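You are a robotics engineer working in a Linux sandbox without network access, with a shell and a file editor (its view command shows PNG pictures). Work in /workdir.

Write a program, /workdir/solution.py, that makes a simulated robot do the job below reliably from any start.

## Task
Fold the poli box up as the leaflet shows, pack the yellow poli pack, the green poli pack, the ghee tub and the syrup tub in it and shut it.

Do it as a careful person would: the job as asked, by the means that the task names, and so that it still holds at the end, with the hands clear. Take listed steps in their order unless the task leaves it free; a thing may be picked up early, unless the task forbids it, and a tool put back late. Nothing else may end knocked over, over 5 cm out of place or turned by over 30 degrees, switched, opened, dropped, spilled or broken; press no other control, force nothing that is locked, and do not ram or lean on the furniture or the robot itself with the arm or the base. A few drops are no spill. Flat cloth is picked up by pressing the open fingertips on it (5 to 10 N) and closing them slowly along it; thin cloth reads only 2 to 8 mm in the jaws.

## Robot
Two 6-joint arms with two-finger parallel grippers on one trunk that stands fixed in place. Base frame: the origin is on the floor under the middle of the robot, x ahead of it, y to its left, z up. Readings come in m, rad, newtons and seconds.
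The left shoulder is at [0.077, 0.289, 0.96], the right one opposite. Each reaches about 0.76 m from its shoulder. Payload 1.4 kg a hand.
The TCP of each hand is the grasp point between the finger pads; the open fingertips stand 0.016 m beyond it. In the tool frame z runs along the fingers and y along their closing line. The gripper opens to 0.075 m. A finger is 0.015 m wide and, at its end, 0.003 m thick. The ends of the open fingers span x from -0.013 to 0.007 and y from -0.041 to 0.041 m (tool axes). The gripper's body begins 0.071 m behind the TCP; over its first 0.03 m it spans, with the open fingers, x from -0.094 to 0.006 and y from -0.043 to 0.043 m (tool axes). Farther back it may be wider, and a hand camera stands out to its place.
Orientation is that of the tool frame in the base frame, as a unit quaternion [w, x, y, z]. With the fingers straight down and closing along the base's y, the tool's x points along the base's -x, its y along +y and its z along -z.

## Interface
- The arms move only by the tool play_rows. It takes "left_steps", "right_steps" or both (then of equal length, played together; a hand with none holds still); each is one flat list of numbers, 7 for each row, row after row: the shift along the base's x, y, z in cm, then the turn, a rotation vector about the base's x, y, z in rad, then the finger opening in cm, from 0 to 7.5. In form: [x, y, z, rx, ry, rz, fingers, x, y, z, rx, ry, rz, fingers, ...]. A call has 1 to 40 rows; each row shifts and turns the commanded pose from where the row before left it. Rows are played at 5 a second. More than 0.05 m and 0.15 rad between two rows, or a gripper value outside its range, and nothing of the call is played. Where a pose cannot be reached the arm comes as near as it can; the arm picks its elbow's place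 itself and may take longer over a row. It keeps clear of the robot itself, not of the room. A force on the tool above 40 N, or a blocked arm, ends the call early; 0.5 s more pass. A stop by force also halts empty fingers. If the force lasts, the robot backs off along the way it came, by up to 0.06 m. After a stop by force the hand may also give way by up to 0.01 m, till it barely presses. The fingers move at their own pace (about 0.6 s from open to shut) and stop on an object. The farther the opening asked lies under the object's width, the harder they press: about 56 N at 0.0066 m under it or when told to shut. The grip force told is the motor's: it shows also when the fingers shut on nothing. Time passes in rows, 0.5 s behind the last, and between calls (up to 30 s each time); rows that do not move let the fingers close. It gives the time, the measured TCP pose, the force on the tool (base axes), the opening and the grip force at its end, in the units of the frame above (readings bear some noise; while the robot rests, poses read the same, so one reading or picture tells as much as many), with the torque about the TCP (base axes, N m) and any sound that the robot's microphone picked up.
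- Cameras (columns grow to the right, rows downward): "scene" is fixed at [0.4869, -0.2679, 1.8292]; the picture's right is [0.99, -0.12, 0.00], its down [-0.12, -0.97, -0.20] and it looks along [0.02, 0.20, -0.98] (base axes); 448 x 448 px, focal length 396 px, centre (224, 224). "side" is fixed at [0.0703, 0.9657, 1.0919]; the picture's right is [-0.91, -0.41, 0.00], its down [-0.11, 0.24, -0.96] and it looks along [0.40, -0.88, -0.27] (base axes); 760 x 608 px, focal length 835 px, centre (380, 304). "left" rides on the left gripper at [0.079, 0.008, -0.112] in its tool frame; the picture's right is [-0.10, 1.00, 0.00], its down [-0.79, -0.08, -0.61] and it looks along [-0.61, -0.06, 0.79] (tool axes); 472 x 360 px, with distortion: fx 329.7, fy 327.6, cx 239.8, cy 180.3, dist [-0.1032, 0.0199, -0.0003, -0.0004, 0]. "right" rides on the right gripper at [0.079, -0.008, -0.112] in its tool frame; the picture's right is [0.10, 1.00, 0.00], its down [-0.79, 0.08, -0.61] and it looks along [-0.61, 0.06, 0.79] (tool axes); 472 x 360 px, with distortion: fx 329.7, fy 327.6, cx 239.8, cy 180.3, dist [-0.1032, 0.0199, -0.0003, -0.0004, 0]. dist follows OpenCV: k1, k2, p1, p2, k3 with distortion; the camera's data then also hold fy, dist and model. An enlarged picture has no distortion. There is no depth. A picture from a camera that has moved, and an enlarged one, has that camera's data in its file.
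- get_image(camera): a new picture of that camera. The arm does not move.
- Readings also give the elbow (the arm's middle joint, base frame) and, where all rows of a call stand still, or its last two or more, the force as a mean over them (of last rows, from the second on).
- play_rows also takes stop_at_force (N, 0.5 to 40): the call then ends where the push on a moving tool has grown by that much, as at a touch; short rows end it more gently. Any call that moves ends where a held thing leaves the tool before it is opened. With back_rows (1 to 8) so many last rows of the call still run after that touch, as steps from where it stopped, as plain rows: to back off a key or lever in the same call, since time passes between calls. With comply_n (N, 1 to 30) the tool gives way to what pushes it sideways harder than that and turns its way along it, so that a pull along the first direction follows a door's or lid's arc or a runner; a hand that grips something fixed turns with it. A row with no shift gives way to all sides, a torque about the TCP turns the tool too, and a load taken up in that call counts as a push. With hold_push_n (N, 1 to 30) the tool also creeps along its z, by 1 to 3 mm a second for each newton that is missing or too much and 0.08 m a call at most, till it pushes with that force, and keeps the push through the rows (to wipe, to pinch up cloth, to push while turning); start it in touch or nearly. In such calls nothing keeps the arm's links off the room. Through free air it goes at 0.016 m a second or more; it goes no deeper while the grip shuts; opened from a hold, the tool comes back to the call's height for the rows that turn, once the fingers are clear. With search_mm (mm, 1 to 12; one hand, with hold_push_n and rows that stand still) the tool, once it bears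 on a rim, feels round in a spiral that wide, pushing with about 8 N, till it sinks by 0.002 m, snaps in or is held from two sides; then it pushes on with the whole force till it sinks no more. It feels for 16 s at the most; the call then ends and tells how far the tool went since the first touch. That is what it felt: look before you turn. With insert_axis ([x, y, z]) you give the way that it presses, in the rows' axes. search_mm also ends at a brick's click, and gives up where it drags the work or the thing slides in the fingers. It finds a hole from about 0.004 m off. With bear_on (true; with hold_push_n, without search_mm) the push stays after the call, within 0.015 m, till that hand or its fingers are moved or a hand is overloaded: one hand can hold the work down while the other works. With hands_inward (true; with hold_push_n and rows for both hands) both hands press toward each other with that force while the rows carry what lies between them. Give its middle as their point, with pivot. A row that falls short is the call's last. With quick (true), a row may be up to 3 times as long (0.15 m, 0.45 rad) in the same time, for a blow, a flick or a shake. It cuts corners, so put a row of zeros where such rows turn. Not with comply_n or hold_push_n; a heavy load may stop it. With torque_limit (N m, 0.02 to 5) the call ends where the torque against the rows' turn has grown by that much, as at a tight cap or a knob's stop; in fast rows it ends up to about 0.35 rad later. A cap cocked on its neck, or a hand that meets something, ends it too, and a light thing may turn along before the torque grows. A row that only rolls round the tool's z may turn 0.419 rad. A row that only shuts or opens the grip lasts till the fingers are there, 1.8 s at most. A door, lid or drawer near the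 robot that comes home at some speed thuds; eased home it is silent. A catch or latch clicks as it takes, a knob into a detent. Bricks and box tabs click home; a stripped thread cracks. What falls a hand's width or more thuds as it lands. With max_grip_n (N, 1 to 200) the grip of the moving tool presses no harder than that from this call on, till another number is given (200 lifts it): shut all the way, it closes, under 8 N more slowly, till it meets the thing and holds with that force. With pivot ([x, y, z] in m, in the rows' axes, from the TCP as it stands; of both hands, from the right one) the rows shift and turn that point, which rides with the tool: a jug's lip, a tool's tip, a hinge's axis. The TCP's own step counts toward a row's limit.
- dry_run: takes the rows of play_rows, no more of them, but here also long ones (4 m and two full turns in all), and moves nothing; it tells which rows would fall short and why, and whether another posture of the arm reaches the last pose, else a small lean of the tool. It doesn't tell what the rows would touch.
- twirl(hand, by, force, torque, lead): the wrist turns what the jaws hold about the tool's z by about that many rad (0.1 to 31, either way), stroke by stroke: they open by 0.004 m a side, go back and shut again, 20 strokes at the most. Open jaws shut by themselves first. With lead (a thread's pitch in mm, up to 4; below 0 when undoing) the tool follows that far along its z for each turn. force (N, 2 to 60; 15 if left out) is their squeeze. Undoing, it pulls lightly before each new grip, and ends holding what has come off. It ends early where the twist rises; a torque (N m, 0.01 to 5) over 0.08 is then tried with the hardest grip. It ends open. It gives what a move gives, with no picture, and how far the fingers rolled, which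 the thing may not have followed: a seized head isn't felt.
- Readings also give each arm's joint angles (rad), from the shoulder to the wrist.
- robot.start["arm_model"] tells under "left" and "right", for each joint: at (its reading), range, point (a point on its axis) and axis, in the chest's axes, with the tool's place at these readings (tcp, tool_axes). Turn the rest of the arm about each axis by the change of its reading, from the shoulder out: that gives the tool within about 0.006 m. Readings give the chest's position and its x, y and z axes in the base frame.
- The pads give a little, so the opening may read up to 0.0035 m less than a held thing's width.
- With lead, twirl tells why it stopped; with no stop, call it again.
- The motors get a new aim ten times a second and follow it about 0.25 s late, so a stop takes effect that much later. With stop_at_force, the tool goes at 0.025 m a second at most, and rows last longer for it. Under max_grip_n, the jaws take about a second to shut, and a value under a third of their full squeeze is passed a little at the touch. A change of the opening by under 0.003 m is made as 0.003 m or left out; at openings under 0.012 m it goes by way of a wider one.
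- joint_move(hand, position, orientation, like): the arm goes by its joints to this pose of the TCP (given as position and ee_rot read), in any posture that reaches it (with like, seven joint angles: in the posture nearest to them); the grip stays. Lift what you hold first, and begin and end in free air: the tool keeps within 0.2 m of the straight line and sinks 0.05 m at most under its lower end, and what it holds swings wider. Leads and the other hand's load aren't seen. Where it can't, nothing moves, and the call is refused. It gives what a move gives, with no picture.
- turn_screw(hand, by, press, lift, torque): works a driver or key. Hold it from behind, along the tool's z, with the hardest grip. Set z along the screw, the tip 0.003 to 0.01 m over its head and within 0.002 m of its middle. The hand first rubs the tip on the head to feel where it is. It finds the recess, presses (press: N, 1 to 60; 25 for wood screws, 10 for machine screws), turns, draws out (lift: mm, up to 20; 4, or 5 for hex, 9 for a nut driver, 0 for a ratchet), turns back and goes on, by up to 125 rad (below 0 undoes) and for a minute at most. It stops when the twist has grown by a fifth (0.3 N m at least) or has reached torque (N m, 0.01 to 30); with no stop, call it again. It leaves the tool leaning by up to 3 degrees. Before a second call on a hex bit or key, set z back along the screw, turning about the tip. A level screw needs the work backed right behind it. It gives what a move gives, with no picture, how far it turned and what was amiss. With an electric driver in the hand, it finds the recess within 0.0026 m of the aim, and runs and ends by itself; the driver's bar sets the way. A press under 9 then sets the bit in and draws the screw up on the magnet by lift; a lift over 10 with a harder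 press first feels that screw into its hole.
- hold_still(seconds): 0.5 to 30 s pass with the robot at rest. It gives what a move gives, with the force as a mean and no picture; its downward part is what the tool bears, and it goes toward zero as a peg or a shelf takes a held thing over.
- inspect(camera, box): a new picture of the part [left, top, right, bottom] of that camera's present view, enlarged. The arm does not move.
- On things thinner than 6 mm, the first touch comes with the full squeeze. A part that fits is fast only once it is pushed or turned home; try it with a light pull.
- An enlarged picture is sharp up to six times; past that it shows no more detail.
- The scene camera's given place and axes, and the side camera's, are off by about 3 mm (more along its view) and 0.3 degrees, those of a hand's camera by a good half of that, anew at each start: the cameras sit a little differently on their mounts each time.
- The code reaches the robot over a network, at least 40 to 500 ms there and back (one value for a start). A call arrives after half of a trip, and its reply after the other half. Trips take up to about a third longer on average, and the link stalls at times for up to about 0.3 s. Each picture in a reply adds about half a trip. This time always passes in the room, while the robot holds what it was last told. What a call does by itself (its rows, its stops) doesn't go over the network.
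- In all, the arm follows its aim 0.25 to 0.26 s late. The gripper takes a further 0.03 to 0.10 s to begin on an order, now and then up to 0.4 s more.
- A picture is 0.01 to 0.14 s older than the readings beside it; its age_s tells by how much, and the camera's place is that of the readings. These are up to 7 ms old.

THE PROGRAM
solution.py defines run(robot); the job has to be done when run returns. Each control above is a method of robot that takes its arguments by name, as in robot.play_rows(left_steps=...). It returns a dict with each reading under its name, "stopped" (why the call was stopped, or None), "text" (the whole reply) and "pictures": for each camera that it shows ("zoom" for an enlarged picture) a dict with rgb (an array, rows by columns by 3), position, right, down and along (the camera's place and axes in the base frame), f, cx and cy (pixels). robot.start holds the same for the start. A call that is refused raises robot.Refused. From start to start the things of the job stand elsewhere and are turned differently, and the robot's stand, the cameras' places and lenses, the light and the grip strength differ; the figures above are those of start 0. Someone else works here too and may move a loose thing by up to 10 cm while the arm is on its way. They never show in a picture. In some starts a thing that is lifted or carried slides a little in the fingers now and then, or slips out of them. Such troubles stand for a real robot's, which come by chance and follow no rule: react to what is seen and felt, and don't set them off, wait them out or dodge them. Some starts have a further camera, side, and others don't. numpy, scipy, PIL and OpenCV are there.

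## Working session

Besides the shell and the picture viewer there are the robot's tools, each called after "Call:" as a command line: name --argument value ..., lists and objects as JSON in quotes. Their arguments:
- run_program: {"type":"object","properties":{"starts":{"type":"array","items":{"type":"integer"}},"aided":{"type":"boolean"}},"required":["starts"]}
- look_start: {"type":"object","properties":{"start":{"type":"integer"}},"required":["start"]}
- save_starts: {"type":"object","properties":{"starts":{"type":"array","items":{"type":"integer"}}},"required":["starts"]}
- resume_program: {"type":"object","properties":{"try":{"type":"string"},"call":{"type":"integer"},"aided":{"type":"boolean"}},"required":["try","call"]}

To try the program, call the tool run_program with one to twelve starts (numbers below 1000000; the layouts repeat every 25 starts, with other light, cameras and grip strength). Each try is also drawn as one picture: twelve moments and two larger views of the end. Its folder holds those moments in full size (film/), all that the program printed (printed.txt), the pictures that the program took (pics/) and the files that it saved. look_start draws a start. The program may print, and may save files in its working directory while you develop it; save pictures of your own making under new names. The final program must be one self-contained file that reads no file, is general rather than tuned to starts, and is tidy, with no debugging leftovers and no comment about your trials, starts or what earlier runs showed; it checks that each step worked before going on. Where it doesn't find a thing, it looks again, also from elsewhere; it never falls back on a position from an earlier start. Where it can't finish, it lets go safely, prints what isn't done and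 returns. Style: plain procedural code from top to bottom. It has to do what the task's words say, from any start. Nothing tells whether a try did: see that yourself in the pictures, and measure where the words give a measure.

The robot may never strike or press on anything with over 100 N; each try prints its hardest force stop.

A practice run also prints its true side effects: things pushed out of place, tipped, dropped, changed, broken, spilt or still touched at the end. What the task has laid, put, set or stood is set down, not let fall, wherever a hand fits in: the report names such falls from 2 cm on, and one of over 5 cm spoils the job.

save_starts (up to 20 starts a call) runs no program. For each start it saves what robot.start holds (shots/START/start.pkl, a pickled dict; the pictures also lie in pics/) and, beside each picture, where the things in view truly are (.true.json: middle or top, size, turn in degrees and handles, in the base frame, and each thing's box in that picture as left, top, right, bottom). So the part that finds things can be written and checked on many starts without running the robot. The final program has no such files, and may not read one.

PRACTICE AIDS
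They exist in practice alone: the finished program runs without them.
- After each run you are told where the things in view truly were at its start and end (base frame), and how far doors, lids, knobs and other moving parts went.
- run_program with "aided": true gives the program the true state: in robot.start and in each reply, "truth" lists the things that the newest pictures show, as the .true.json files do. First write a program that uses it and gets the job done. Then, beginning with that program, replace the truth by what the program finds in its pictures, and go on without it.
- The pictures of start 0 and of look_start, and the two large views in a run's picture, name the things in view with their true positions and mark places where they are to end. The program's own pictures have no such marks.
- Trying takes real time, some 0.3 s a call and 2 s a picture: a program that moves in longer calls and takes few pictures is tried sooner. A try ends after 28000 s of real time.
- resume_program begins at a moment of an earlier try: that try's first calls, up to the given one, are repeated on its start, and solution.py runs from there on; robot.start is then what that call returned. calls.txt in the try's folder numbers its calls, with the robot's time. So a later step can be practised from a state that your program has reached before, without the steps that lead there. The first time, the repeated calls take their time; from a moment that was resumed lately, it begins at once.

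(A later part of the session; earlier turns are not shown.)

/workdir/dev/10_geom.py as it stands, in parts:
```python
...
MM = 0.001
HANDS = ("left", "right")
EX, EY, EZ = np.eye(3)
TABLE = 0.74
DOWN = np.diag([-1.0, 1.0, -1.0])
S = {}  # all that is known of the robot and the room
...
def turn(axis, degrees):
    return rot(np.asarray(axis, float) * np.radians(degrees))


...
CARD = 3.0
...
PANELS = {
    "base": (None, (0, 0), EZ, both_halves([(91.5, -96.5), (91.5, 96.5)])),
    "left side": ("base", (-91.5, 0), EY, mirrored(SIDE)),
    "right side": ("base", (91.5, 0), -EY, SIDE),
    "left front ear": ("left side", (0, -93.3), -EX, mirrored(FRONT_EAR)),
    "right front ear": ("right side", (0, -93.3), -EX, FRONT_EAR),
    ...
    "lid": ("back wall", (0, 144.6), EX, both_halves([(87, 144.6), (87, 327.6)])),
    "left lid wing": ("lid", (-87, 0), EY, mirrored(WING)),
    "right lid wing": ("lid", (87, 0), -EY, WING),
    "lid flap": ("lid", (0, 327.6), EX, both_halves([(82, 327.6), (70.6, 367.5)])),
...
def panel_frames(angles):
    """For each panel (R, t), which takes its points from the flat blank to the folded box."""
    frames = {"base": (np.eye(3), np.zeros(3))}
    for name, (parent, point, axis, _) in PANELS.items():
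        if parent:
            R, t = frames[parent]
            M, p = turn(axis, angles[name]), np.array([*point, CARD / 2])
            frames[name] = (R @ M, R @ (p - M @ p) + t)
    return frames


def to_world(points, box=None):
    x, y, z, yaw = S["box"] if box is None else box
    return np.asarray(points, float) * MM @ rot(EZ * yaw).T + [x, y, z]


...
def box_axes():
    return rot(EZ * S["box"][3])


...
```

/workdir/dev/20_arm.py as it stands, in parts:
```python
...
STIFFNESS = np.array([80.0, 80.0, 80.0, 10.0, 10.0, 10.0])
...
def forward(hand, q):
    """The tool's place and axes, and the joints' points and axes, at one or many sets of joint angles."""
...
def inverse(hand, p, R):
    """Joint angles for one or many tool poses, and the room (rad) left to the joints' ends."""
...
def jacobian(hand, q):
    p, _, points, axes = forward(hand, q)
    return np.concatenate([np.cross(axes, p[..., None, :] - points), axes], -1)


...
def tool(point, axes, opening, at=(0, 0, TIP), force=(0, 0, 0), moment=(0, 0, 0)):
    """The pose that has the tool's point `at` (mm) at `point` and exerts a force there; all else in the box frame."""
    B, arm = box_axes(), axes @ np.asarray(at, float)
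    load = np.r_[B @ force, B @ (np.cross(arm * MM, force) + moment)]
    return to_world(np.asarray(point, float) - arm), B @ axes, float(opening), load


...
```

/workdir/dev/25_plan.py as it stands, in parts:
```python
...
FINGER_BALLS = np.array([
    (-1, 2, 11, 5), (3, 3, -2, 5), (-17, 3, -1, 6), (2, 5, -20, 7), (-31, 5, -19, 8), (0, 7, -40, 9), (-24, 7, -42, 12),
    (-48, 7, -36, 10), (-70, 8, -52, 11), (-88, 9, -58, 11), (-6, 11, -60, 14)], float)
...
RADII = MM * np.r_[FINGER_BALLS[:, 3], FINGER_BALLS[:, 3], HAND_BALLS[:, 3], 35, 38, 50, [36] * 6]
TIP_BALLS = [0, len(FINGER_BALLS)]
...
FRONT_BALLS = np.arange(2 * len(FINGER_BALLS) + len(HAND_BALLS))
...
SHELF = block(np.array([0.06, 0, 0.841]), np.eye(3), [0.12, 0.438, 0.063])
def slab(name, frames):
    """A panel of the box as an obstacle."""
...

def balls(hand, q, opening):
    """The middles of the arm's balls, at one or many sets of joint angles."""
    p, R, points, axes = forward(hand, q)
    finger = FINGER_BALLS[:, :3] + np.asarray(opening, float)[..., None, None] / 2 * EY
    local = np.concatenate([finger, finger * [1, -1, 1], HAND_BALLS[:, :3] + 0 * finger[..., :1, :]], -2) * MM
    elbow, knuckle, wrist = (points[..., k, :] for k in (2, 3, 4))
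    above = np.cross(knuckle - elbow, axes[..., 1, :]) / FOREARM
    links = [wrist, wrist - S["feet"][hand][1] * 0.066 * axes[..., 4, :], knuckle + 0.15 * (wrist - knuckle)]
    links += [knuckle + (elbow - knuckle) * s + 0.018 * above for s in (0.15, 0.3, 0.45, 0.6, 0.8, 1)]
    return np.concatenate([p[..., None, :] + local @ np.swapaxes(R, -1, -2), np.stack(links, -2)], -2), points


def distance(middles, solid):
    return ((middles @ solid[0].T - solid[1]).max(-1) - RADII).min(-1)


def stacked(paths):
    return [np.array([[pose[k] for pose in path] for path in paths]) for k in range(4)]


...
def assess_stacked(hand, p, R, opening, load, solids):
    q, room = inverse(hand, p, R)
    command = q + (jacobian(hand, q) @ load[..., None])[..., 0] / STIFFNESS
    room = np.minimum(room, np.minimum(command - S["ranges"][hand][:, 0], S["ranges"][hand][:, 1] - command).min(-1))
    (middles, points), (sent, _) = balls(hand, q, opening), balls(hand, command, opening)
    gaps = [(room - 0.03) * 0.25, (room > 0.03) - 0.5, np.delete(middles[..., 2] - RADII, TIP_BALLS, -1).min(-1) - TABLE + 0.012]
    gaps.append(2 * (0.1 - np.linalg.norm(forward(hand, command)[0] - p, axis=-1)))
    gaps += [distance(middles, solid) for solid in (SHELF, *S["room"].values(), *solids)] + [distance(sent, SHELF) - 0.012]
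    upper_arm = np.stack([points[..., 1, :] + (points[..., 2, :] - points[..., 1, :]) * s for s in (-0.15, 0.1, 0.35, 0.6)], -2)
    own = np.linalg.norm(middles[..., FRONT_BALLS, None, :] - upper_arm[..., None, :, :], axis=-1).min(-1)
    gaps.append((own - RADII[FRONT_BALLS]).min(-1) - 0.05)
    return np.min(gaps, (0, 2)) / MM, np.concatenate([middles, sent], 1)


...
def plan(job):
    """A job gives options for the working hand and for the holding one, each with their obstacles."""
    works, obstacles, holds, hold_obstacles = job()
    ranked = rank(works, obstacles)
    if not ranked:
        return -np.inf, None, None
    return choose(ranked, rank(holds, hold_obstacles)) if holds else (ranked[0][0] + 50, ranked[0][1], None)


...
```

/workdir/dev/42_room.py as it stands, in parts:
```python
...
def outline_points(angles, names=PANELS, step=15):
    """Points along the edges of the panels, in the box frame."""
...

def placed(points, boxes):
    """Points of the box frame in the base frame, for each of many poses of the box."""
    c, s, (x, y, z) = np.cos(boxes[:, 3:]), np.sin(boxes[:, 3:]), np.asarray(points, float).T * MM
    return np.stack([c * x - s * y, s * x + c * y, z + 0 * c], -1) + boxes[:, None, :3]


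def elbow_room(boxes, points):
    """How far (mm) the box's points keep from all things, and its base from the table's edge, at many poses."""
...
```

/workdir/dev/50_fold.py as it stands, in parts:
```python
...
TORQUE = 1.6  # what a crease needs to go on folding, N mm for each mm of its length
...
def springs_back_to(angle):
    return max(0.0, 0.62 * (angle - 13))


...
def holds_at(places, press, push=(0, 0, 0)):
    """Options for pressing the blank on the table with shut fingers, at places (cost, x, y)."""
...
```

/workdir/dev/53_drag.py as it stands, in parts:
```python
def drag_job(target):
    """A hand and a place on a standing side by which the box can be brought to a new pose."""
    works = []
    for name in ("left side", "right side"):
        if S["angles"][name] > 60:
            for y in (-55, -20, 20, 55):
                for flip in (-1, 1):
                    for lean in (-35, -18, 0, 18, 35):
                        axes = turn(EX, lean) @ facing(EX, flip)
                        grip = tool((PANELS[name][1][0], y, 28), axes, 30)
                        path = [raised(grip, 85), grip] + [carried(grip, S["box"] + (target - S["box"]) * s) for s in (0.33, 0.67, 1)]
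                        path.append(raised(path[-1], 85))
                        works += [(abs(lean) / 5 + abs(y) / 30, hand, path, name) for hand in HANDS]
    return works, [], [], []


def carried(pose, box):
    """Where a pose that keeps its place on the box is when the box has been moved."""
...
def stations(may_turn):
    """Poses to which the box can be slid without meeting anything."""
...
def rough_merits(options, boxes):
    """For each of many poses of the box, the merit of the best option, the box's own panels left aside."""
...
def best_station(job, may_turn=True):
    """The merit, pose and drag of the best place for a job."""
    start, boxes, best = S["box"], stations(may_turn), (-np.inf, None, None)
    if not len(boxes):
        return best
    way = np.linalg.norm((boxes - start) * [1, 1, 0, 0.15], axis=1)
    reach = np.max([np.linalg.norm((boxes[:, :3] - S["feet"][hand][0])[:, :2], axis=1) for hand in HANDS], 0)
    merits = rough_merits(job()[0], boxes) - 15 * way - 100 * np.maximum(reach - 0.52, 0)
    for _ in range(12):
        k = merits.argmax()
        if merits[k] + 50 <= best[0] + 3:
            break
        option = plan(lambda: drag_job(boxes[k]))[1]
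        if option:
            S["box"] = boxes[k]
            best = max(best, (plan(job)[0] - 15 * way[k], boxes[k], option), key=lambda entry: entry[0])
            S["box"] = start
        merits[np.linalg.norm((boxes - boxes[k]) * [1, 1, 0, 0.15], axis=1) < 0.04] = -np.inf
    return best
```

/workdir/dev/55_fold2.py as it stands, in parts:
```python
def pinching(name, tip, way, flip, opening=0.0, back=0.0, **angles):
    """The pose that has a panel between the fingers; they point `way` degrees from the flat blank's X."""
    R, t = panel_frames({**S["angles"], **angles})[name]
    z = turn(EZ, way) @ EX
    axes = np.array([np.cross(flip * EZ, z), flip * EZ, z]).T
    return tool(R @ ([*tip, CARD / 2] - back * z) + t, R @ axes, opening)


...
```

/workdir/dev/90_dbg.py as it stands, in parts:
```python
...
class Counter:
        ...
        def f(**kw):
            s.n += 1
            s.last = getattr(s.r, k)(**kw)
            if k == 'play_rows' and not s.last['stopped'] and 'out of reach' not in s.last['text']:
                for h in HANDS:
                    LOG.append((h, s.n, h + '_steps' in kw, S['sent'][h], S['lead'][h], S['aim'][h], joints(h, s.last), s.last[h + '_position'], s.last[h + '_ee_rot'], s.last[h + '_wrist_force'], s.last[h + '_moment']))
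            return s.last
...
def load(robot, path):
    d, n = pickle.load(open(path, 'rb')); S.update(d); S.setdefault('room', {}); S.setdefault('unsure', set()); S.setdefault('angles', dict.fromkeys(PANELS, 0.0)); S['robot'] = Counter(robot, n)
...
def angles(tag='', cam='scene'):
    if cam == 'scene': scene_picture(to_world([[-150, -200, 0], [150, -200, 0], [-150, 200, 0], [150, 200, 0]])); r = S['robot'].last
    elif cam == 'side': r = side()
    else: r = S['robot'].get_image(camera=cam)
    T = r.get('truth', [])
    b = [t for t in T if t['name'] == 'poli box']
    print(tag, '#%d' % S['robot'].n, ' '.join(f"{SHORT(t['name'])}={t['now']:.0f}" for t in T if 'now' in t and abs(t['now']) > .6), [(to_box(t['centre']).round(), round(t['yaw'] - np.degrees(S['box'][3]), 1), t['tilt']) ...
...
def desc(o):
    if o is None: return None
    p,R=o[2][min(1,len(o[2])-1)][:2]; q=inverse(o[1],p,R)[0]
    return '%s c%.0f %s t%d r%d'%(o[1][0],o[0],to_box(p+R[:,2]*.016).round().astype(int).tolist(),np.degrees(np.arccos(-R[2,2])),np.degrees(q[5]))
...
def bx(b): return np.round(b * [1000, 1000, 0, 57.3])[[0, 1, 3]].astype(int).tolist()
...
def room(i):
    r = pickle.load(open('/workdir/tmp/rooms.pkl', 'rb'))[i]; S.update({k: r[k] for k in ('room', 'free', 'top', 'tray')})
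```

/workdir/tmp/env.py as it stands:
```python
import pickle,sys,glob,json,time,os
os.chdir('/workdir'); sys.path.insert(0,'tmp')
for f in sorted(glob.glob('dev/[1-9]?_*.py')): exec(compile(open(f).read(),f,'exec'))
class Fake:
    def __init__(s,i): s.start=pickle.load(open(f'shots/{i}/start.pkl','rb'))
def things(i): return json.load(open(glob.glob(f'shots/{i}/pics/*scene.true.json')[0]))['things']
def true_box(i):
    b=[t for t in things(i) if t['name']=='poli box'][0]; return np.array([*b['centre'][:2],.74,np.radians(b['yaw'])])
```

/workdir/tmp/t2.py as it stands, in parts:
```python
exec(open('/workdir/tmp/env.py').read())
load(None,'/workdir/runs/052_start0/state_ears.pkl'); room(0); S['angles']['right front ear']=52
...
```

View /workdir/tmp/a.png

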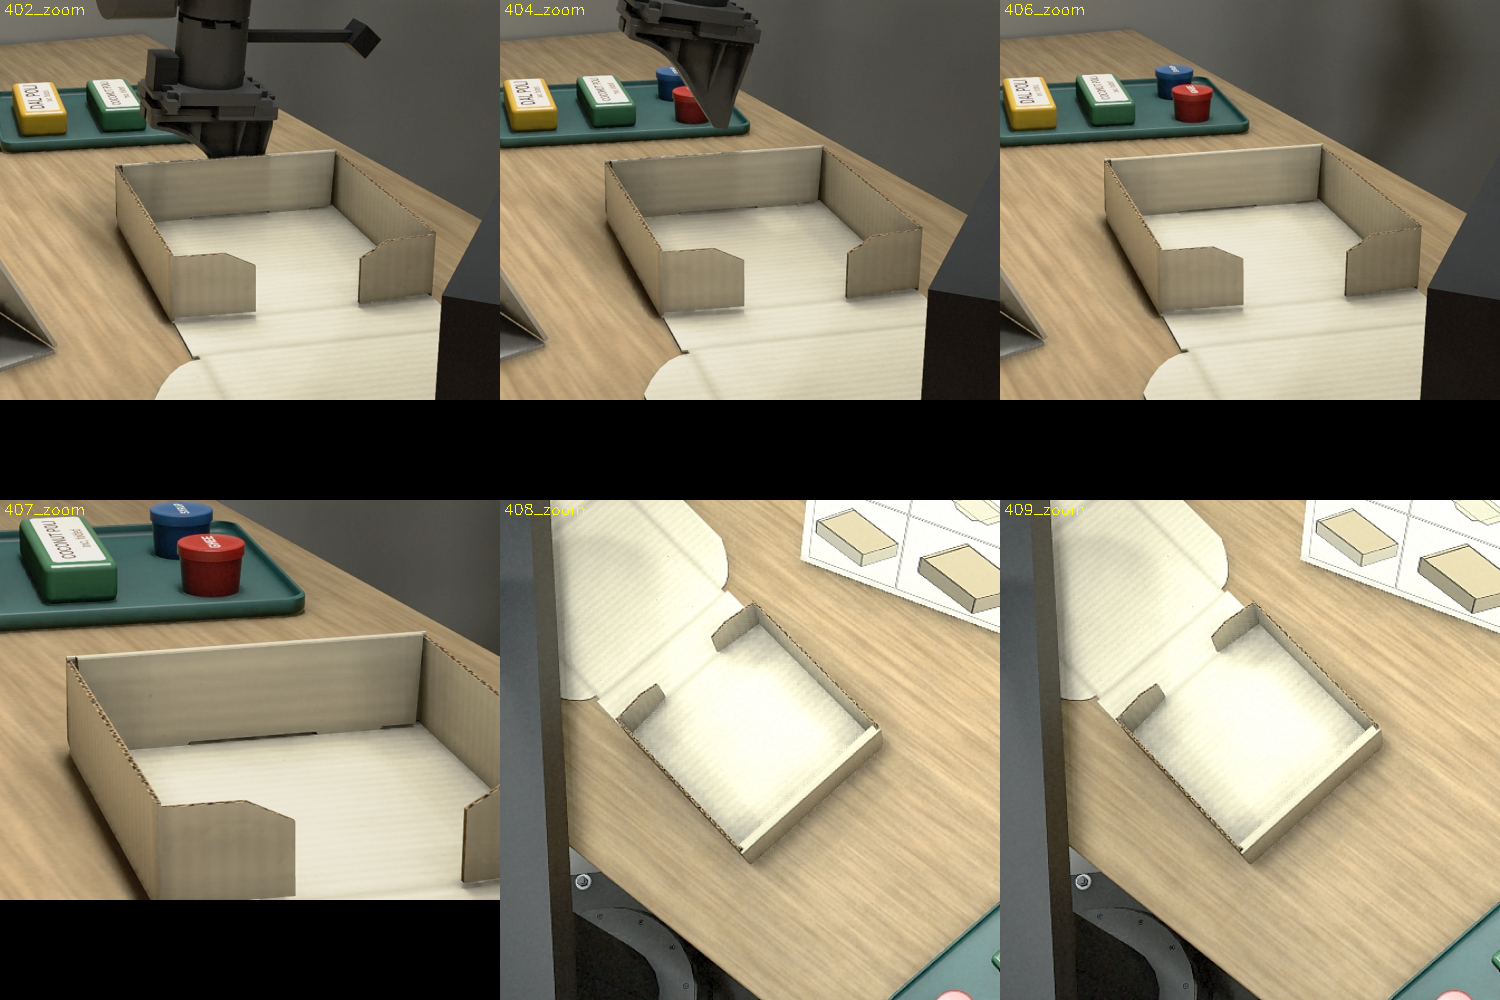

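```bash
cd /workdir
python3 - <<'EOF'
s=open('dev/10_geom.py').read()
s=s.replace('"base": (None, (0, 0), EZ, both','"base": (None, (0, 96.5), -EX, both')
s=s.replace('''    frames = {"base": (np.eye(3), np.zeros(3))}
    for name, (parent, point, axis, _) in PANELS.items():
        if parent:
            R, t = frames[parent]
            M, p = turn(axis, angles[name]), np.array([*point, CARD / 2])
            frames[name] = (R @ M, R @ (p - M @ p) + t)
''','''    frames = {}
    for name, (parent, point, axis, _) in PANELS.items():
        R, t = frames.get(parent, (np.eye(3), np.zeros(3)))
        M, p = turn(axis, angles[name]), np.array([*point, CARD / 2])
        frames[name] = (R @ M, R @ (p - M @ p) + t)
''')
open('dev/10_geom.py','w').write(s)
s=open('dev/25_plan.py').read()
s=s.replace('''def balls(hand''','''def sweeping(states, touched=(), skip=()):
    """The panels as obstacles that change from pose to pose; the fingers may meet those that are touched."""
    frames = [panel_frames({**S["angles"], **state}) for state in states]
    raised = [name for name in PANELS if name not in skip and any(f[name][0][2, 2] < 0.99 or f[name][1][2] > 8 for f in frames)]
    slabs = {name: [np.array(a) for a in zip(*(slab(name, f) for f in frames))] for name in raised}
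    return [(A, b[:, None], 2 * len(FINGER_BALLS) * (name in touched)) for name, (A, b) in slabs.items()]


def balls(hand''')
s=s.replace('''    return ((middles @ solid[0].T - solid[1]).max(-1) - RADII).min(-1)''','''    A, b, first = (*solid, 0)[:3]
    return ((middles[..., first:, :] @ A.swapaxes(-1, -2) - b).max(-1) - RADII[first:]).min(-1)''')
s=s.replace('''    return np.min(gaps, (0, 2)) / MM, np''','''    return np.min([g.min(1) for g in gaps], 0) / MM, np''')
s=s.replace('''    works, obstacles, holds, hold_obstacles = job()
''','''    works, obstacles, holds, hold_obstacles, *shapes = job()
    if shapes and elbow_room(S["box"][None], swept(shapes))[0] < 3:
        return -np.inf, None, None
''')
open('dev/25_plan.py','w').write(s)
s=open('dev/42_room.py').read()
s=s.replace('''def placed(''','''def swept(states):
    return np.vstack([outline_points({**S["angles"], **state}, step=25) for state in states])


def placed(''')
open('dev/42_room.py','w').write(s)
s=open('dev/53_drag.py').read()
s=s.replace('''    if not len(boxes):
        return best
''','''    works, _, _, _, *shapes = job()
    if shapes:
        boxes = boxes[elbow_room(boxes, swept(shapes)) > 10]
    if not len(boxes):
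        return best
''').replace("rough_merits(job()[0], boxes)","rough_merits(works, boxes)")
s=s.replace('''    return works, [], [], []


def carried''','''    return works, [], [], []


def carried''')
open('dev/53_drag.py','w').write(s)
open('dev/57_lid.py','w').write('''

def exerting(pose, point, force, moment=(0, 0, 0)):
    """The pose with a force at a point and a moment, given in the box frame."""
    B = box_axes()
    return (*pose[:3], np.r_[B @ force, np.cross(to_world(point) - pose[0], B @ force) + B @ moment])


def tilt_stroke(name, y, lean, flip, end):
    """The fingers take a side and stand the box on its back, so that the table folds the back wall."""
    sx = np.sign(PANELS[name][1][0])

    def pose(tilt, opening=0.0, back=0.0, share=0.0):
        held = pinching(name, (sx * 113, y), 90 + sx * (90 - lean), flip, opening, back, base=tilt)
        return exerting(held, (0, 96.5, 0), -EZ * 2.5 * share, -EX * 0.3 * share)

    return ([pose(0, 30, 50), pose(0, 30), pose(0)], [pose(a, share=1) for a in np.linspace(0, end, 11)[1:]],
            [pose(a, share=max(0.0, a / end * 2 - 1)) for a in np.linspace(end, 0, 11)[1:]], [pose(0, 30), pose(0, 30, 50)])


def tilt_job(end):
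    works = []
    for name in ("left side", "right side"):
        for y in (-10, 30):
            for flip in (-1, 1):
                for lean in (10, 25, 40, 55):
                    come, fold, back, go = strokes = tilt_stroke(name, y, lean, flip, end)
                    keys = come[:2] + fold[1::2] + back[4:5] + go
                    works += [(abs(lean - end / 2) / 8, hand, keys, strokes) for hand in HANDS]
    rest = {"back wall": springs_back_to(end - 5)}
    states = [{}, {}] + [{"base": a, "back wall": a} for a in np.r_[np.linspace(0, end, 6)[1:], end / 2]] + [rest, rest]
    return works, sweeping(states, ("left side", "right side")), [], [], *states[2::2]


def lid_state(total):
    """How the back wall and the lid share a push that brings the lid to this angle from the table."""
    wall, lid = S["angles"]["back wall"], S["angles"]["lid"]
    first = min(1.0, (total - wall - lid) / (90 - wall + 11 + 0.6 * lid))
    return {"back wall": wall + (90 - wall) * first, "lid": total - wall - (90 - wall) * first}


def on_lid(x, length, state):
    """A point on the outside of the lid, so far from its crease, and the way in which it is pushed shut."""
    R, t = panel_frames({**S["angles"], **state})["lid"]
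    return R @ [x, 144.6 + length, 0] + t, R[:, 2]


def lid_stroke(x, axes, totals):
    """The shut fingers take the lid by its end and push it over."""
    def pose(total, share, off=0.0):
        length = np.interp(total, (90, 150), (195, 120)) if total > 90 else 223
        point, normal = on_lid(x, length, lid_state(total))
        tip = point + axes[:, 2] * 28 * (total <= 90) + EY * (5 + off)
        return tool(tip, axes, 0, force=normal * share * TORQUE * 180 / length)

    rest = S["angles"]["back wall"] + S["angles"]["lid"]
    return [pose(totals[0], 0, 25)] + [pose(a, 0.8) for a in totals[1:]], [pose(a, 0.3) for a in totals[-2:3:-1]] + [pose(65, 0, 30)]


def lid_job():
    totals = np.linspace(S["angles"]["back wall"] + S["angles"]["lid"], 150, 9)
    works = []
    for x in (-50, 0, 50):
        for roll in range(0, 360, 45):
            for lean in (-30, 0, 30):
                for tilt in (0, 20):
                    strokes = lid_stroke(x, turn(EX, -tilt) @ turn(EY, lean) @ turn(EZ, roll) @ DOWN, totals)
                    works += [(abs(lean) / 6 + abs(x) / 25 + tilt / 10, hand, strokes[0], strokes) for hand in HANDS]
    states = [lid_state(a) for a in totals]
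    places = [(abs(x) / 30, x, y) for x in (-40, 0, 40) for y in (-50, -35, -20)]
    return works, sweeping(states, ("lid", "lid flap")), holds_at(places, 12), sweeping(states), *states[::2]


def roll_stroke(name, tip, way, flip, end, yielding={}):
    """The fingers take a panel and turn it about its crease; the panels that bear it give way to the angles given."""
    rest, last = S["angles"][name], springs_back_to(end)

    def state(angle, share):
        return {name: angle, **{k: S["angles"][k] + (v - S["angles"][k]) * share for k, v in yielding.items()}}

    def pose(angle, share=0.0, opening=0.0, back=0.0):
        return pinching(name, tip, way, flip, opening, back, **state(angle, share))

    fold, back = np.linspace((rest, 0), (end, 1), 13)[1:], np.linspace((end, 1), (last, 0), 7)[1:]
    strokes = ([pose(rest, 0, 45, 40), pose(rest, 0, 45), pose(rest)], [pose(*a) for a in fold], [pose(*a) for a in back],
               [pose(last, 0, 25), pose(last, 0, 25, 40)])
    return strokes, strokes[0][:2] + strokes[1][1::2] + strokes[3][1:], [state(*a) for a in [(rest, 0)] * 2 + [*fold[1::2], (last, 0)]]


def base_places():
    return [(0, x, y) for x in (-50, 0, 50) for y in (-55, -20, 20)]


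def wing_job(name, end):
    sx, works = np.sign(PANELS[name][1][0]), []
    for lean in (0, 12, 24):
        strokes, keys, states = roll_stroke(name, (sx * 111, 289), -90 - sx * lean, sx, end)
        works += [(abs(lean - 12) / 6, hand, keys, strokes) for hand in HANDS]
    return works, sweeping(states, (name, "lid", "lid flap")), holds_at(base_places(), 10), sweeping(states), *states[::3]


def flap_job(end):
    works = []
    for x in (-40, 0, 40):
        for flip in (-1, 1):
            for lean in (-30, -15, 0, 15, 30):
                strokes, keys, states = roll_stroke("lid flap", (x, 344), lean - 90, flip, end, {"back wall": S["angles"]["back wall"] - 15})
                works += [(abs(lean) / 6 + abs(x) / 25, hand, keys, strokes) for hand in HANDS]
    return works, sweeping(states, ("lid flap", "lid")), holds_at(base_places(), 10), sweeping(states), *states[::3]
''')
EOF
cat > tmp/t8.py <<'EOF'
exec(open('/workdir/tmp/env.py').read())
load(None,'/workdir/runs/058_start0/state_fw3.pkl'); print(bx(S['box']), S['angles'])
def trial(tag,job,**after):
    t=time.time(); r=plan(job); 
    if r[0]<52:
        m,b,o=best_station(job); print(tag,'here',r[0],'station',m,b is not None and bx(b),desc(o))
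        if b is not None and m>r[0]: S['box']=b; r=plan(job)
    print(tag,r[0],desc(r[1]),desc(r[2]),'%.1fs'%(time.time()-t)); S['angles'].update({k.replace('_',' '):v for k,v in after.items()})
trial('tilt',lambda: tilt_job(100),back_wall=48)
trial('lid',lid_job,lid=29)
trial('lw',lambda: wing_job('left lid wing',158),left_lid_wing=86)
trial('rw',lambda: wing_job('right lid wing',158),right_lid_wing=86)
trial('flap',lambda: flap_job(85),lid_flap=44)
p=pinching('right lid wing',(111,289),-90,1,**{'right lid wing':0}); print(p[1].T@box_axes())
EOF
python3 tmp/t8.py
```

```text
[342, 153, 37] {'base': 0.0, 'left side': 90.1, 'right side': 88.7, 'left front ear': 89.6, 'right front ear': 89.6, 'left back ear': 84.0, 'right back ear': 84.7, 'front wall': 89.5, 'wall top': 78.6, 'inner wall': 100.4, 'back wall': -0.0, 'lid': -0.0, 'left lid wing': 0.0, 'right lid wing': 0.1, 'lid flap': 0.0}
tilt here -inf station -inf False None
tilt -inf None None 1.1s
lid here -inf station -inf False None
lid -inf None None 17.6s
lw here -inf station -inf False None
lw -inf None None 1.2s
rw here -inf station -inf False None
rw -inf None None 0.7s
flap here -inf station 62.03050612575662 [410, 80, -13] l c1 [92, 20, 28] t0 r-36
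flap 64.5 l c2 [0, 174, 232] t19 r-8 r c3 [0, -20, 6] t21 r-47 4.4s
[[ 1.  -0.   0. ]
 [-0.  -1.   0.2]
 [ 0.  -0.2 -1. ]]
```

```bash
cd /workdir; sed -i 's/-90 - sx \* lean, sx, end)/-90 - sx * lean, -sx, end)/' dev/57_lid.py
cat > tmp/why.py <<'EOF'
def why(job, n=3, holds=False):
    J=job(); works,solids=(J[2],J[3]) if holds else J[:2]
    if len(J)>4: print(' room',elbow_room(S['box'][None],swept(J[4:])), [ (k,round(((placed(swept(J[4:]),S['box'][None])@A.T-b).max(-1).min()/MM))) for k,(A,b) in {'shelf':SHELF,**S['room']}.items()])
    out=[]
    for o in works:
        hand=o[1]; p,R,opening,load=stacked([o[2]])
        q, room = inverse(hand, p, R)
        command = q + (jacobian(hand, q) @ load[..., None])[..., 0] / STIFFNESS
        room = np.minimum(room, np.minimum(command - S["ranges"][hand][:, 0], S["ranges"][hand][:, 1] - command).min(-1))
        (middles, points), (sent, _) = balls(hand, q, opening), balls(hand, command, opening)
        g={'joint':np.minimum((room-.03)*.25,(room>.03)-.5),'table':np.delete(middles[..., 2] - RADII, TIP_BALLS, -1).min(-1) - TABLE + 0.012,'offset':2 * (0.1 - np.linalg.norm(forward(hand, command)[0] - p, axis=-1)),'shelf':np.minimum(distance(middles,SHELF),distance(sent,SHELF)-.012)}
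        g.update({k:distance(middles,v) for k,v in S['room'].items()}); g.update({'s%d'%k:distance(middles,v) for k,v in enumerate(solids)})
        ua = np.stack([points[..., 1, :] + (points[..., 2, :] - points[..., 1, :]) * s for s in (-0.15, 0.1, 0.35, 0.6)], -2)
        own = np.linalg.norm(middles[..., FRONT_BALLS, None, :] - ua[..., None, :, :], axis=-1).min(-1)
        g['own']=(own - RADII[FRONT_BALLS]).min(-1) - 0.05
        bad=sorted([(round(v.min()/MM),k,int(v.argmin())) for k,v in g.items()])[:3]
        out.append((-(sum(min(b[0],0) for b in bad)+.01*bad[0][0]),desc(o),bad,np.degrees(q[0,bad[0][2] if bad[0][2]<q.shape[1] else 0]).round().astype(int).tolist()))
    for o in sorted(out,key=lambda e:e[0])[:n]: print('  ',*o[1:])
def trial(tag,job,**after):
    t=time.time(); r=plan(job); 
    if r[0]<52:
        m,b,o=best_station(job); print(tag,'here %.0f station %.0f'%(r[0],m),b is not None and bx(b),desc(o))
        if b is not None and m>r[0]: S['box']=b; r=plan(job)
    print(tag,'%.0f'%r[0],desc(r[1]),desc(r[2]),'%.1fs'%(time.time()-t)); S['angles'].update({k.replace('_',' '):v for k,v in after.items()})
def at(x,y,yaw): S['box']=np.array([x*MM,y*MM,TABLE,np.radians(yaw)])
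EOF
echo "exec(open('/workdir/tmp/why.py').read())" >> tmp/env.py
cat > tmp/t8.py <<'EOF'
exec(open('/workdir/tmp/env.py').read())
load(None,'/workdir/runs/058_start0/state_fw3.pkl')
print([bx(b) for b in stations(True)][::12])
for b in ((410,80,-13),(400,110,20),(450,130,40)):
    at(*b); print(b); S['angles'].update({'back wall':0,'lid':0})
    why(lambda: tilt_job(100)); S['angles']['back wall']=48; why(lid_job); S['angles']['lid']=29
    why(lambda: wing_job('left lid wing',158)); why(lambda: wing_job('right lid wing',158))
EOF
python3 tmp/t8.py
```

```text
[[310, 50, 7], [335, 20, 27], [335, 110, 27], [335, 170, 37], [335, 230, 57], [360, 50, 27], [360, 140, 37], [360, 200, 47], [385, 20, 27], [385, 110, 47], [385, 200, 37], [410, 50, 37], [410, 140, 67], [435, 20, 47], [435, 110, 77], [460, 20, 37], [460, 140, 67], [485, 110, 67], [510, 110, 57]]
(410, 80, -13)
 room [-9.3] [('shelf', 118), ('tray', 68), ('leaflet', -9)]
   l c1 [-91, -10, 23] t55 r147 [(-500, 'joint', 0), (6, 'leaflet', 6), (6, 's9', 1)] [59, 62, 65, 99, 125, 151]
   l c3 [-91, -10, 23] t25 r-45 [(-500, 'joint', 5), (-6, 's8', 1), (-5, 's7', 1)] [-3, 25, 113, 64, 38, -117]
   l c1 [-91, -10, 23] t40 r-37 [(-500, 'joint', 6), (-6, 's9', 3), (-5, 's7', 3)] [-11, 34, 106, 76, 38, -132]
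 room [64.2] [('shelf', 97), ('tray', 68), ('leaflet', 68)]
   l c7 [14, 229, 213] t35 r-12 [(21, 's13', 5), (30, 's10', 5), (32, 'leaflet', 0)] [19, 7, 107, 33, 76, 15]
   l c2 [-50, 237, 208] t0 r66 [(18, 'joint', 3), (21, 'leaflet', 0), (21, 's11', 5)] [7, 16, 82, 82, 90, 84]
   l c5 [14, 237, 212] t29 r26 [(17, 's10', 8), (18, 's13', 8), (19, 's11', 8)] [31, 15, 119, 18, 99, 61]
 room [64.2] [('shelf', 118), ('tray', 68), ('leaflet', 90)]
   l c2 [-111, 161, 178] t12 r163 [(-500, 'joint', 0), (-8, 's13', 7), (31, 's10', 7)] [-5, -4, 111, 77, 78, 162]
   l c0 [-111, 161, 178] t17 r164 [(-500, 'joint', 0), (-15, 's13', 7), (13, 's10', 7)] [-8, -17, 125, 65, 74, 162]
   l c2 [-111, 161, 178] t27 r166 [(-500, 'joint', 0), (-15, 's13', 7), (-3, 's10', 7)] [-11, -30, 138, 54, 69, 162]
 room [64.2] [('shelf', 118), ('tray', 68), ('leaflet', 90)]
   l c2 [111, 161, 178] t12 r-7 [(-500, 'joint', 0), (-8, 's13', 7), (12, 's10', 1)] [5, 65, 14, 103, 77, -8]
   l c0 [111, 161, 178] t17 r-9 [(-500, 'joint', 0), (-41, 'offset', 0), (-15, 's13', 7)] [6, 69, 14, 111, 79, -10]
   l c2 [111, 161, 178] t27 r-10 [(-500, 'joint', 0), (-126, 'offset', 0), (-30, 's13', 1)] [7, 72, 14, 119, 81, -11]
(400, 110, 20)
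 room [-9.3] [('shelf', 23), ('tray', 116), ('leaflet', -9)]
   l c3 [-91, 30, 23] t25 r-21 [(-17, 'shelf', 6), (-15, 's11', 6), (-15, 's12', 6)] [-20, 18, 162, -1, 15, -89]
   l c1 [92, -10, 23] t40 r144 [(-500, 'joint', 0), (-18, 'leaflet', 6), (15, 's8', 1)] [30, 83, 14, 117, 113, 147]
   l c1 [-91, -10, 23] t40 r-15 [(-500, 'joint', 0), (-15, 'shelf', 6), (-6, 's9', 3)] [51, 89, 14, 116, 102, -14]
 room [19.8] [('shelf', 20), ('tray', 116), ('leaflet', 51)]
   l c2 [0, 228, 210] t19 r39 [(31, 's13', 4), (38, 's12', 2), (44, 's10', 5)] [4, 7, 101, 64, 72, 70]
   l c7 [14, 229, 213] t35 r49 [(27, 's13', 3), (30, 's10', 7), (30, 's11', 7)] [3, -21, 126, 40, 86, 75]
   l c4 [-50, 228, 210] t19 r38 [(25, 's11', 4), (31, 's13', 4), (37, 'shelf', 0)] [8, -4, 112, 62, 73, 75]
 room [44.3] [('shelf', 44), ('tray', 116), ('leaflet', 67)]
   l c2 [-111, 161, 178] t27 r-106 [(-16, 'own', 1), (-15, 's13', 7), (-3, 's10', 7)] [54, -47, 152, 55, 109, -107]
   l c2 [-111, 161, 178] t12 r-136 [(-500, 'joint', 0), (-8, 's13', 7), (17, 'shelf', 1)] [20, -35, 132, 75, 80, -139]
   l c0 [-111, 161, 178] t17 r-122 [(-500, 'joint', 0), (-15, 's13', 7), (0, 'own', 1)] [38, -45, 139, 69, 93, -121]
 room [44.3] [('shelf', 44), ('tray', 116), ('leaflet', 67)]
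   l c2 [111, 161, 178] t12 r13 [(-500, 'joint', 7), (-8, 's13', 7), (31, 's10', 7)] [3, 6, 109, 60, 78, -135]
   l c0 [111, 161, 178] t17 r9 [(-500, 'joint', 0), (-15, 's13', 7), (13, 's10', 7)] [-9, 56, 28, 106, 75, 8]
   l c2 [111, 161, 178] t27 r5 [(-500, 'joint', 0), (-15, 's13', 7), (-3, 's10', 7)] [-9, 68, 14, 120, 74, 5]
(450, 130, 40)
 room [-8.9] [('shelf', 26), ('tray', 115), ('leaflet', -9)]
   l c3 [92, -10, 23] t25 r148 [(-500, 'joint', 0), (12, 'leaflet', 5), (19, 's0', 1)] [17, 79, 14, 109, 102, 150]
   l c5 [92, -10, 23] t10 r143 [(-500, 'joint', 0), (-4, 'leaflet', 5), (-2, 's11', 6)] [14, 58, 53, 79, 95, 144]
   l c3 [92, -10, 23] t25 r-27 [(-500, 'joint', 0), (-6, 's8', 2), (-5, 's7', 2)] [22, 84, 14, 105, 101, -27]
 room [20.8] [('shelf', 21), ('tray', 115), ('leaflet', 37)]
   l c2 [0, 228, 210] t19 r61 [(31, 's13', 4), (37, 'shelf', 0), (38, 's12', 2)] [4, 4, 104, 58, 76, 91]
   l c2 [0, 228, 210] t19 r22 [(20, 's13', 5), (27, 'own', 0), (29, 's12', 4)] [10, 16, 94, 55, 77, 52]
   l c2 [0, 228, 210] t19 r-53 [(20, 's13', 5), (34, 's10', 6), (35, 's11', 7)] [19, 17, 89, 57, 80, -29]
 room [44.3] [('shelf', 67), ('tray', 115), ('leaflet', 46)]
   l c2 [-111, 161, 178] t12 r-100 [(-8, 's13', 7), (22, 'shelf', 1), (31, 's10', 7)] [11, -4, 119, 55, 82, 30]
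   l c0 [-111, 161, 178] t17 r-89 [(-15, 's13', 7), (13, 's10', 7), (15, 'shelf', 1)] [8, 7, 109, 65, 76, 24]
   l c2 [-111, 161, 178] t27 r-78 [(-15, 's13', 7), (-3, 's10', 7), (2, 'joint', 8)] [6, 19, 100, 75, 72, 19]
 room [44.3] [('shelf', 67), ('tray', 115), ('leaflet', 46)]
   l c2 [111, 161, 178] t12 r27 [(-8, 's13', 7), (12, 'joint', 7), (31, 's10', 7)] [4, 3, 112, 56, 81, -114]
   l c0 [111, 161, 178] t17 r23 [(-500, 'joint', 0), (-15, 's13', 7), (13, 's10', 7)] [-16, 38, 59, 88, 73, 22]
   l c2 [111, 161, 178] t27 r18 [(-500, 'joint', 0), (-15, 's13', 7), (-3, 's10', 7)] [-18, 61, 24, 113, 70, 16]
```

```bash
cd /workdir; python3 - <<'EOF'
s=open('dev/57_lid.py').read()
s=s.replace("(sx * 111, 289)","(sx * 111, 292)").replace("for lean in (0, 12, 24):","for lean in (-8, 0, 8):").replace("abs(lean - 12) / 6","abs(lean) / 4").replace('sweeping(states, (name, "lid", "lid flap")), holds','sweeping(states, (name, "lid"), ("lid flap",)), holds')
open('dev/57_lid.py','w').write(s)
EOF
cat > tmp/t8.py <<'EOF'
exec(open('/workdir/tmp/env.py').read())
load(None,'/workdir/runs/058_start0/state_fw3.pkl')
b0=S['box'].copy()
for e in (85,70,55):
    S['box']=b0.copy(); trial('tilt%d'%e,lambda: tilt_job(e))
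at(360,80,27); why(lambda: tilt_job(70),6)
S['angles']['back wall']=30
at(410,110,30); why(lid_job); why(lid_job,holds=True); t=time.time(); print(plan(lid_job)[0],time.time()-t)
EOF
python3 tmp/t8.py
```

```text
tilt85 here -inf station -inf False None
tilt85 -inf None None 1.2s
tilt70 here -inf station 50 [485, 50, 47] l c2 [92, 55, 28] t0 r-40
tilt70 53 r c1 [-91, 30, 23] t25 r-100 None 1.8s
tilt55 here -inf station -inf False None
tilt55 -inf None None 1.1s
 room [-51.9] [('shelf', -52), ('tray', 122), ('leaflet', 31)]
   l c3 [92, 30, 23] t10 r-34 [(15, 's8', 5), (18, 's9', 1), (19, 's0', 1)] [3, 17, 133, 4, 51, -51]
   l c3 [92, -10, 23] t10 r-32 [(13, 's9', 3), (14, 'joint', 0), (14, 's8', 4)] [22, 32, 98, 37, 77, -40]
   l c1 [-91, 30, 23] t25 r-9 [(-57, 'shelf', 6), (-4, 's8', 4), (-3, 's9', 1)] [35, -18, 169, -12, 70, -21]
   l c3 [92, -10, 23] t10 r141 [(-500, 'joint', 0), (20, 's0', 1), (43, 's6', 5)] [25, 44, 78, 67, 95, 142]
   l c1 [92, -10, 23] t25 r147 [(-500, 'joint', 0), (20, 's0', 1), (29, 's2', 2)] [30, 63, 44, 94, 102, 149]
   l c1 [92, -10, 23] t40 r153 [(-500, 'joint', 0), (19, 's0', 1), (21, 's9', 2)] [33, 83, 14, 120, 108, 155]
 room [-18.7] [('shelf', -19), ('tray', 123), ('leaflet', 27)]
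   l c4 [50, 286, 164] t19 r-82 [(20, 's12', 7), (26, 's13', 6), (27, 'shelf', 0)] [21, 27, 88, 49, 77, -38]
   l c4 [50, 286, 164] t19 r37 [(17, 's12', 4), (23, 'shelf', 0), (28, 's13', 5)] [-3, 9, 95, 67, 72, 73]
   l c2 [50, 296, 163] t0 r47 [(15, 'joint', 4), (17, 's12', 5), (19, 's13', 5)] [4, 18, 80, 83, 90, 79]
 room [-18.7] [('shelf', -19), ('tray', 123), ('leaflet', 27)]
   r c6 [-40, -35, 7] t35 r35 [(-6, 's13', 8), (-4, 's8', 0), (-2, 's7', 0)] [37, 47, 100, 5, 70, 36]
   r c4 [0, -35, 7] t35 r36 [(-7, 's13', 8), (-4, 's8', 0), (-2, 's7', 0)] [37, 53, 86, 11, 70, 37]
   r c6 [40, -35, 7] t35 r37 [(-7, 's13', 8), (-5, 's8', 0), (-2, 's7', 0)] [36, 61, 71, 19, 71, 37]
-inf 0.6778459548950195
```

```bash
cd /workdir; cat > tmp/t9.py <<'EOF'
exec(open('/workdir/tmp/env.py').read())
R=pickle.load(open('tmp/rooms.pkl','rb')); print(R[0].keys())
tiles=[]
def px(p): p=np.asarray(p); return np.c_[(0.8-p[:,1])/0.005,(1.0-p[:,0])/0.005].round().astype(np.int32)
for i in range(25):
    r=R[i]; img=np.full((334,534,3),40,np.uint8); img[r['top']>0]=(120,170,200); img[r['free']==0]=(60,60,160)
    img=cv2.resize(img[::-1,::-1].copy(),(320,200),interpolation=cv2.INTER_AREA)
    S['box']=true_box(i)
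    for n,p in PANELS.items(): cv2.polylines(img,[px(to_world(np.c_[p[3],np.zeros(len(p[3]))]))],True,(255,255,255),1)
    cv2.polylines(img,[px([(-.06,-.438),(.18,-.438),(.18,.438),(-.06,.438)])],True,(0,0,0),2)
    for y in (-.3,.3): cv2.circle(img,px([(.06,y)])[0].tolist(),104,(0,200,0),1)
    cv2.putText(img,str(i),(5,20),0,.7,(255,255,255),2); tiles.append(img)
cv2.imwrite('tmp/a.png',np.vstack([np.hstack(tiles[k*5:k*5+5]) for k in range(5)]))
EOF
python3 tmp/t9.py
```

```text
dict_keys(['room', 'free', 'top', 'tray', 'box', 'feet'])
```

View /workdir/tmp/a.png

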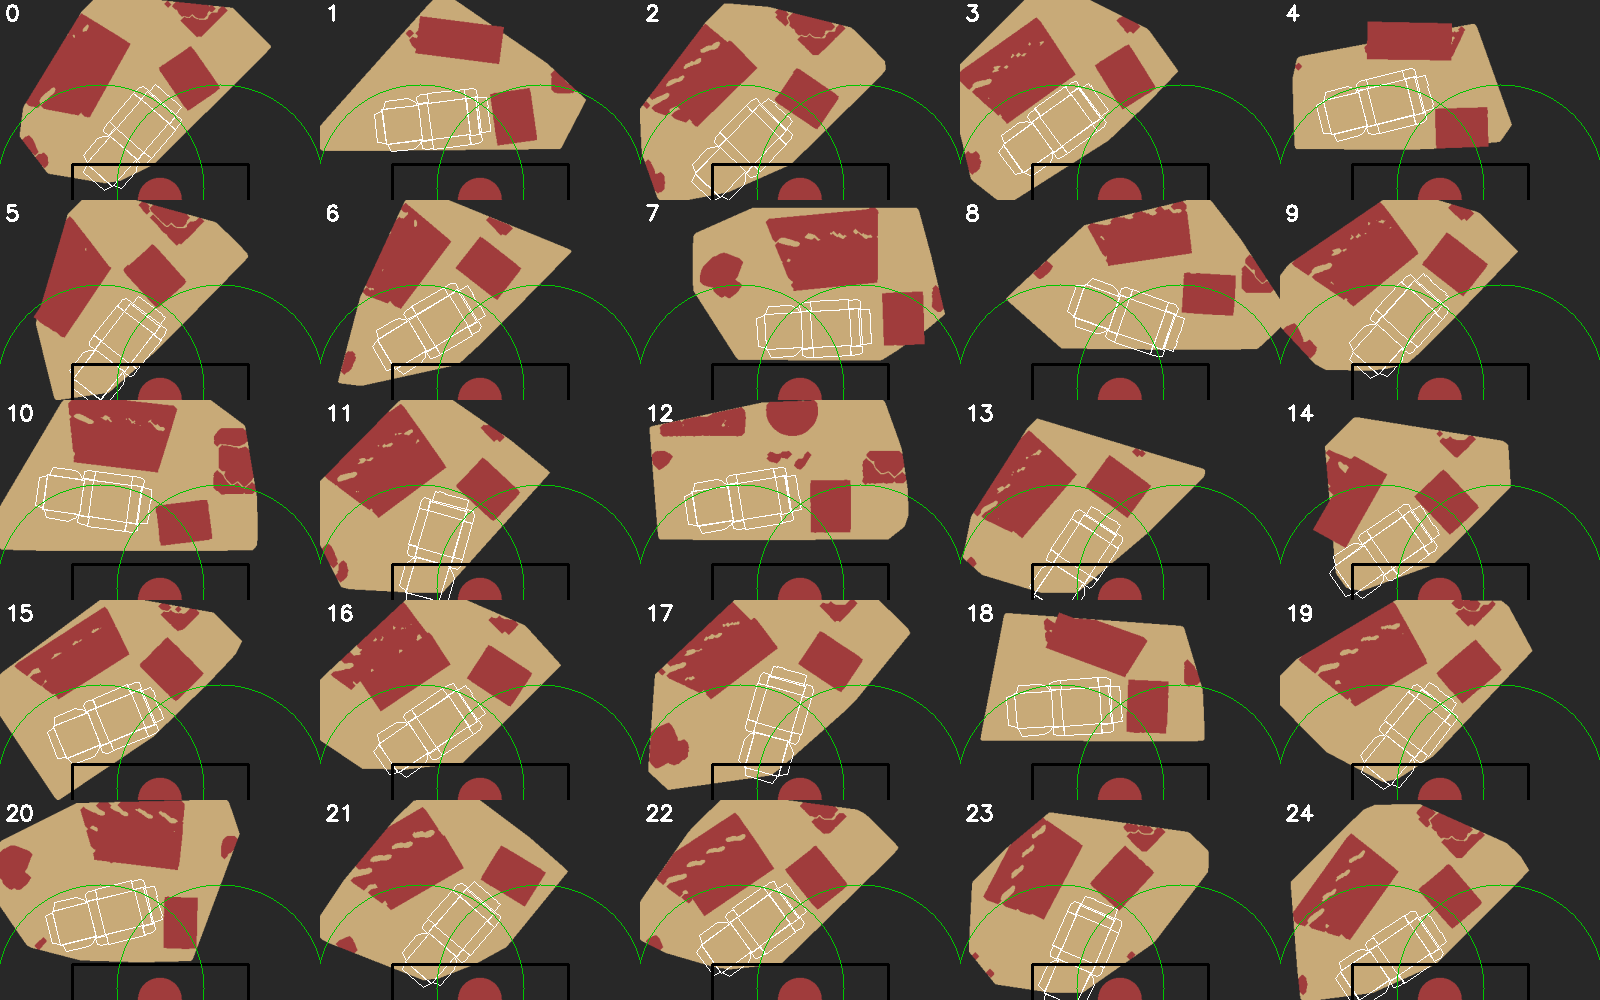

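```bash
cd /workdir; sed -i 's/for y in (-10, 30):/for y in (-10, 25, 45, 65):/; s/for lean in (10, 25, 40, 55):/for lean in (10, 22, 34, 46, 58):/' dev/57_lid.py
cat > tmp/t8.py <<'EOF'
exec(open('/workdir/tmp/env.py').read())
load(None,'/workdir/runs/058_start0/state_fw3.pkl')
b0=S['box'].copy()
for e in (100,85,70,55):
    S['box']=b0.copy(); trial('tilt%d'%e,lambda: tilt_job(e))
at(485,50,47); why(lambda: tilt_job(100),5)
at(435,20,27); why(lambda: tilt_job(100),5)
EOF
python3 tmp/t8.py
```

```text
tilt100 here -inf station -inf False None
tilt100 -inf None None 2.2s
tilt85 here -inf station -inf False None
tilt85 -inf None None 2.2s
tilt70 here -inf station 56 [485, 50, 47] l c2 [92, 55, 28] t0 r-40
tilt70 58 r c0 [-91, -10, 23] t34 r-110 None 3.9s
tilt55 here -inf station -inf False None
tilt55 -inf None None 2.2s
 room [19.] [('shelf', 36), ('tray', 20), ('leaflet', 31)]
   l c4 [92, -10, 23] t22 r159 [(-500, 'joint', 0), (13, 'shelf', 6), (15, 's0', 1)] [22, 80, 14, 107, 97, 160]
   l c5 [92, -10, 23] t10 r157 [(-500, 'joint', 0), (-2, 's11', 6), (-2, 's13', 6)] [20, 78, 14, 98, 93, 157]
   l c2 [92, 25, 23] t34 r161 [(-500, 'joint', 0), (-4, 's6', 1), (2, 's2', 1)] [23, 82, 14, 117, 100, 162]
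   r c2 [-91, 45, 23] t34 r66 [(-500, 'joint', 6), (-11, 'shelf', 6), (-6, 's11', 6)] [71, 90, 14, 119, 146, 138]
   l c5 [92, -10, 23] t10 r-19 [(-500, 'joint', 0), (-12, 's11', 6), (-12, 's13', 6)] [23, 81, 14, 95, 92, -19]
 room [2.4] [('shelf', 36), ('tray', 30), ('leaflet', 2)]
   l c4 [92, -10, 23] t22 r148 [(-500, 'joint', 0), (15, 's0', 1), (18, 's11', 6)] [30, 80, 14, 106, 101, 149]
   l c2 [92, 25, 23] t34 r150 [(-500, 'joint', 0), (-3, 's8', 1), (1, 's9', 1)] [31, 82, 14, 115, 106, 152]
   l c5 [92, -10, 23] t10 r144 [(-500, 'joint', 0), (-2, 's11', 6), (-2, 's13', 6)] [28, 78, 14, 97, 95, 145]
   l c5 [92, -10, 23] t10 r-30 [(-500, 'joint', 0), (-12, 's11', 6), (-12, 's13', 6)] [32, 81, 14, 95, 94, -30]
   l c2 [92, 45, 23] t34 r149 [(-500, 'joint', 0), (-12, 's11', 6), (-12, 's13', 6)] [30, 82, 14, 115, 107, 151]
```

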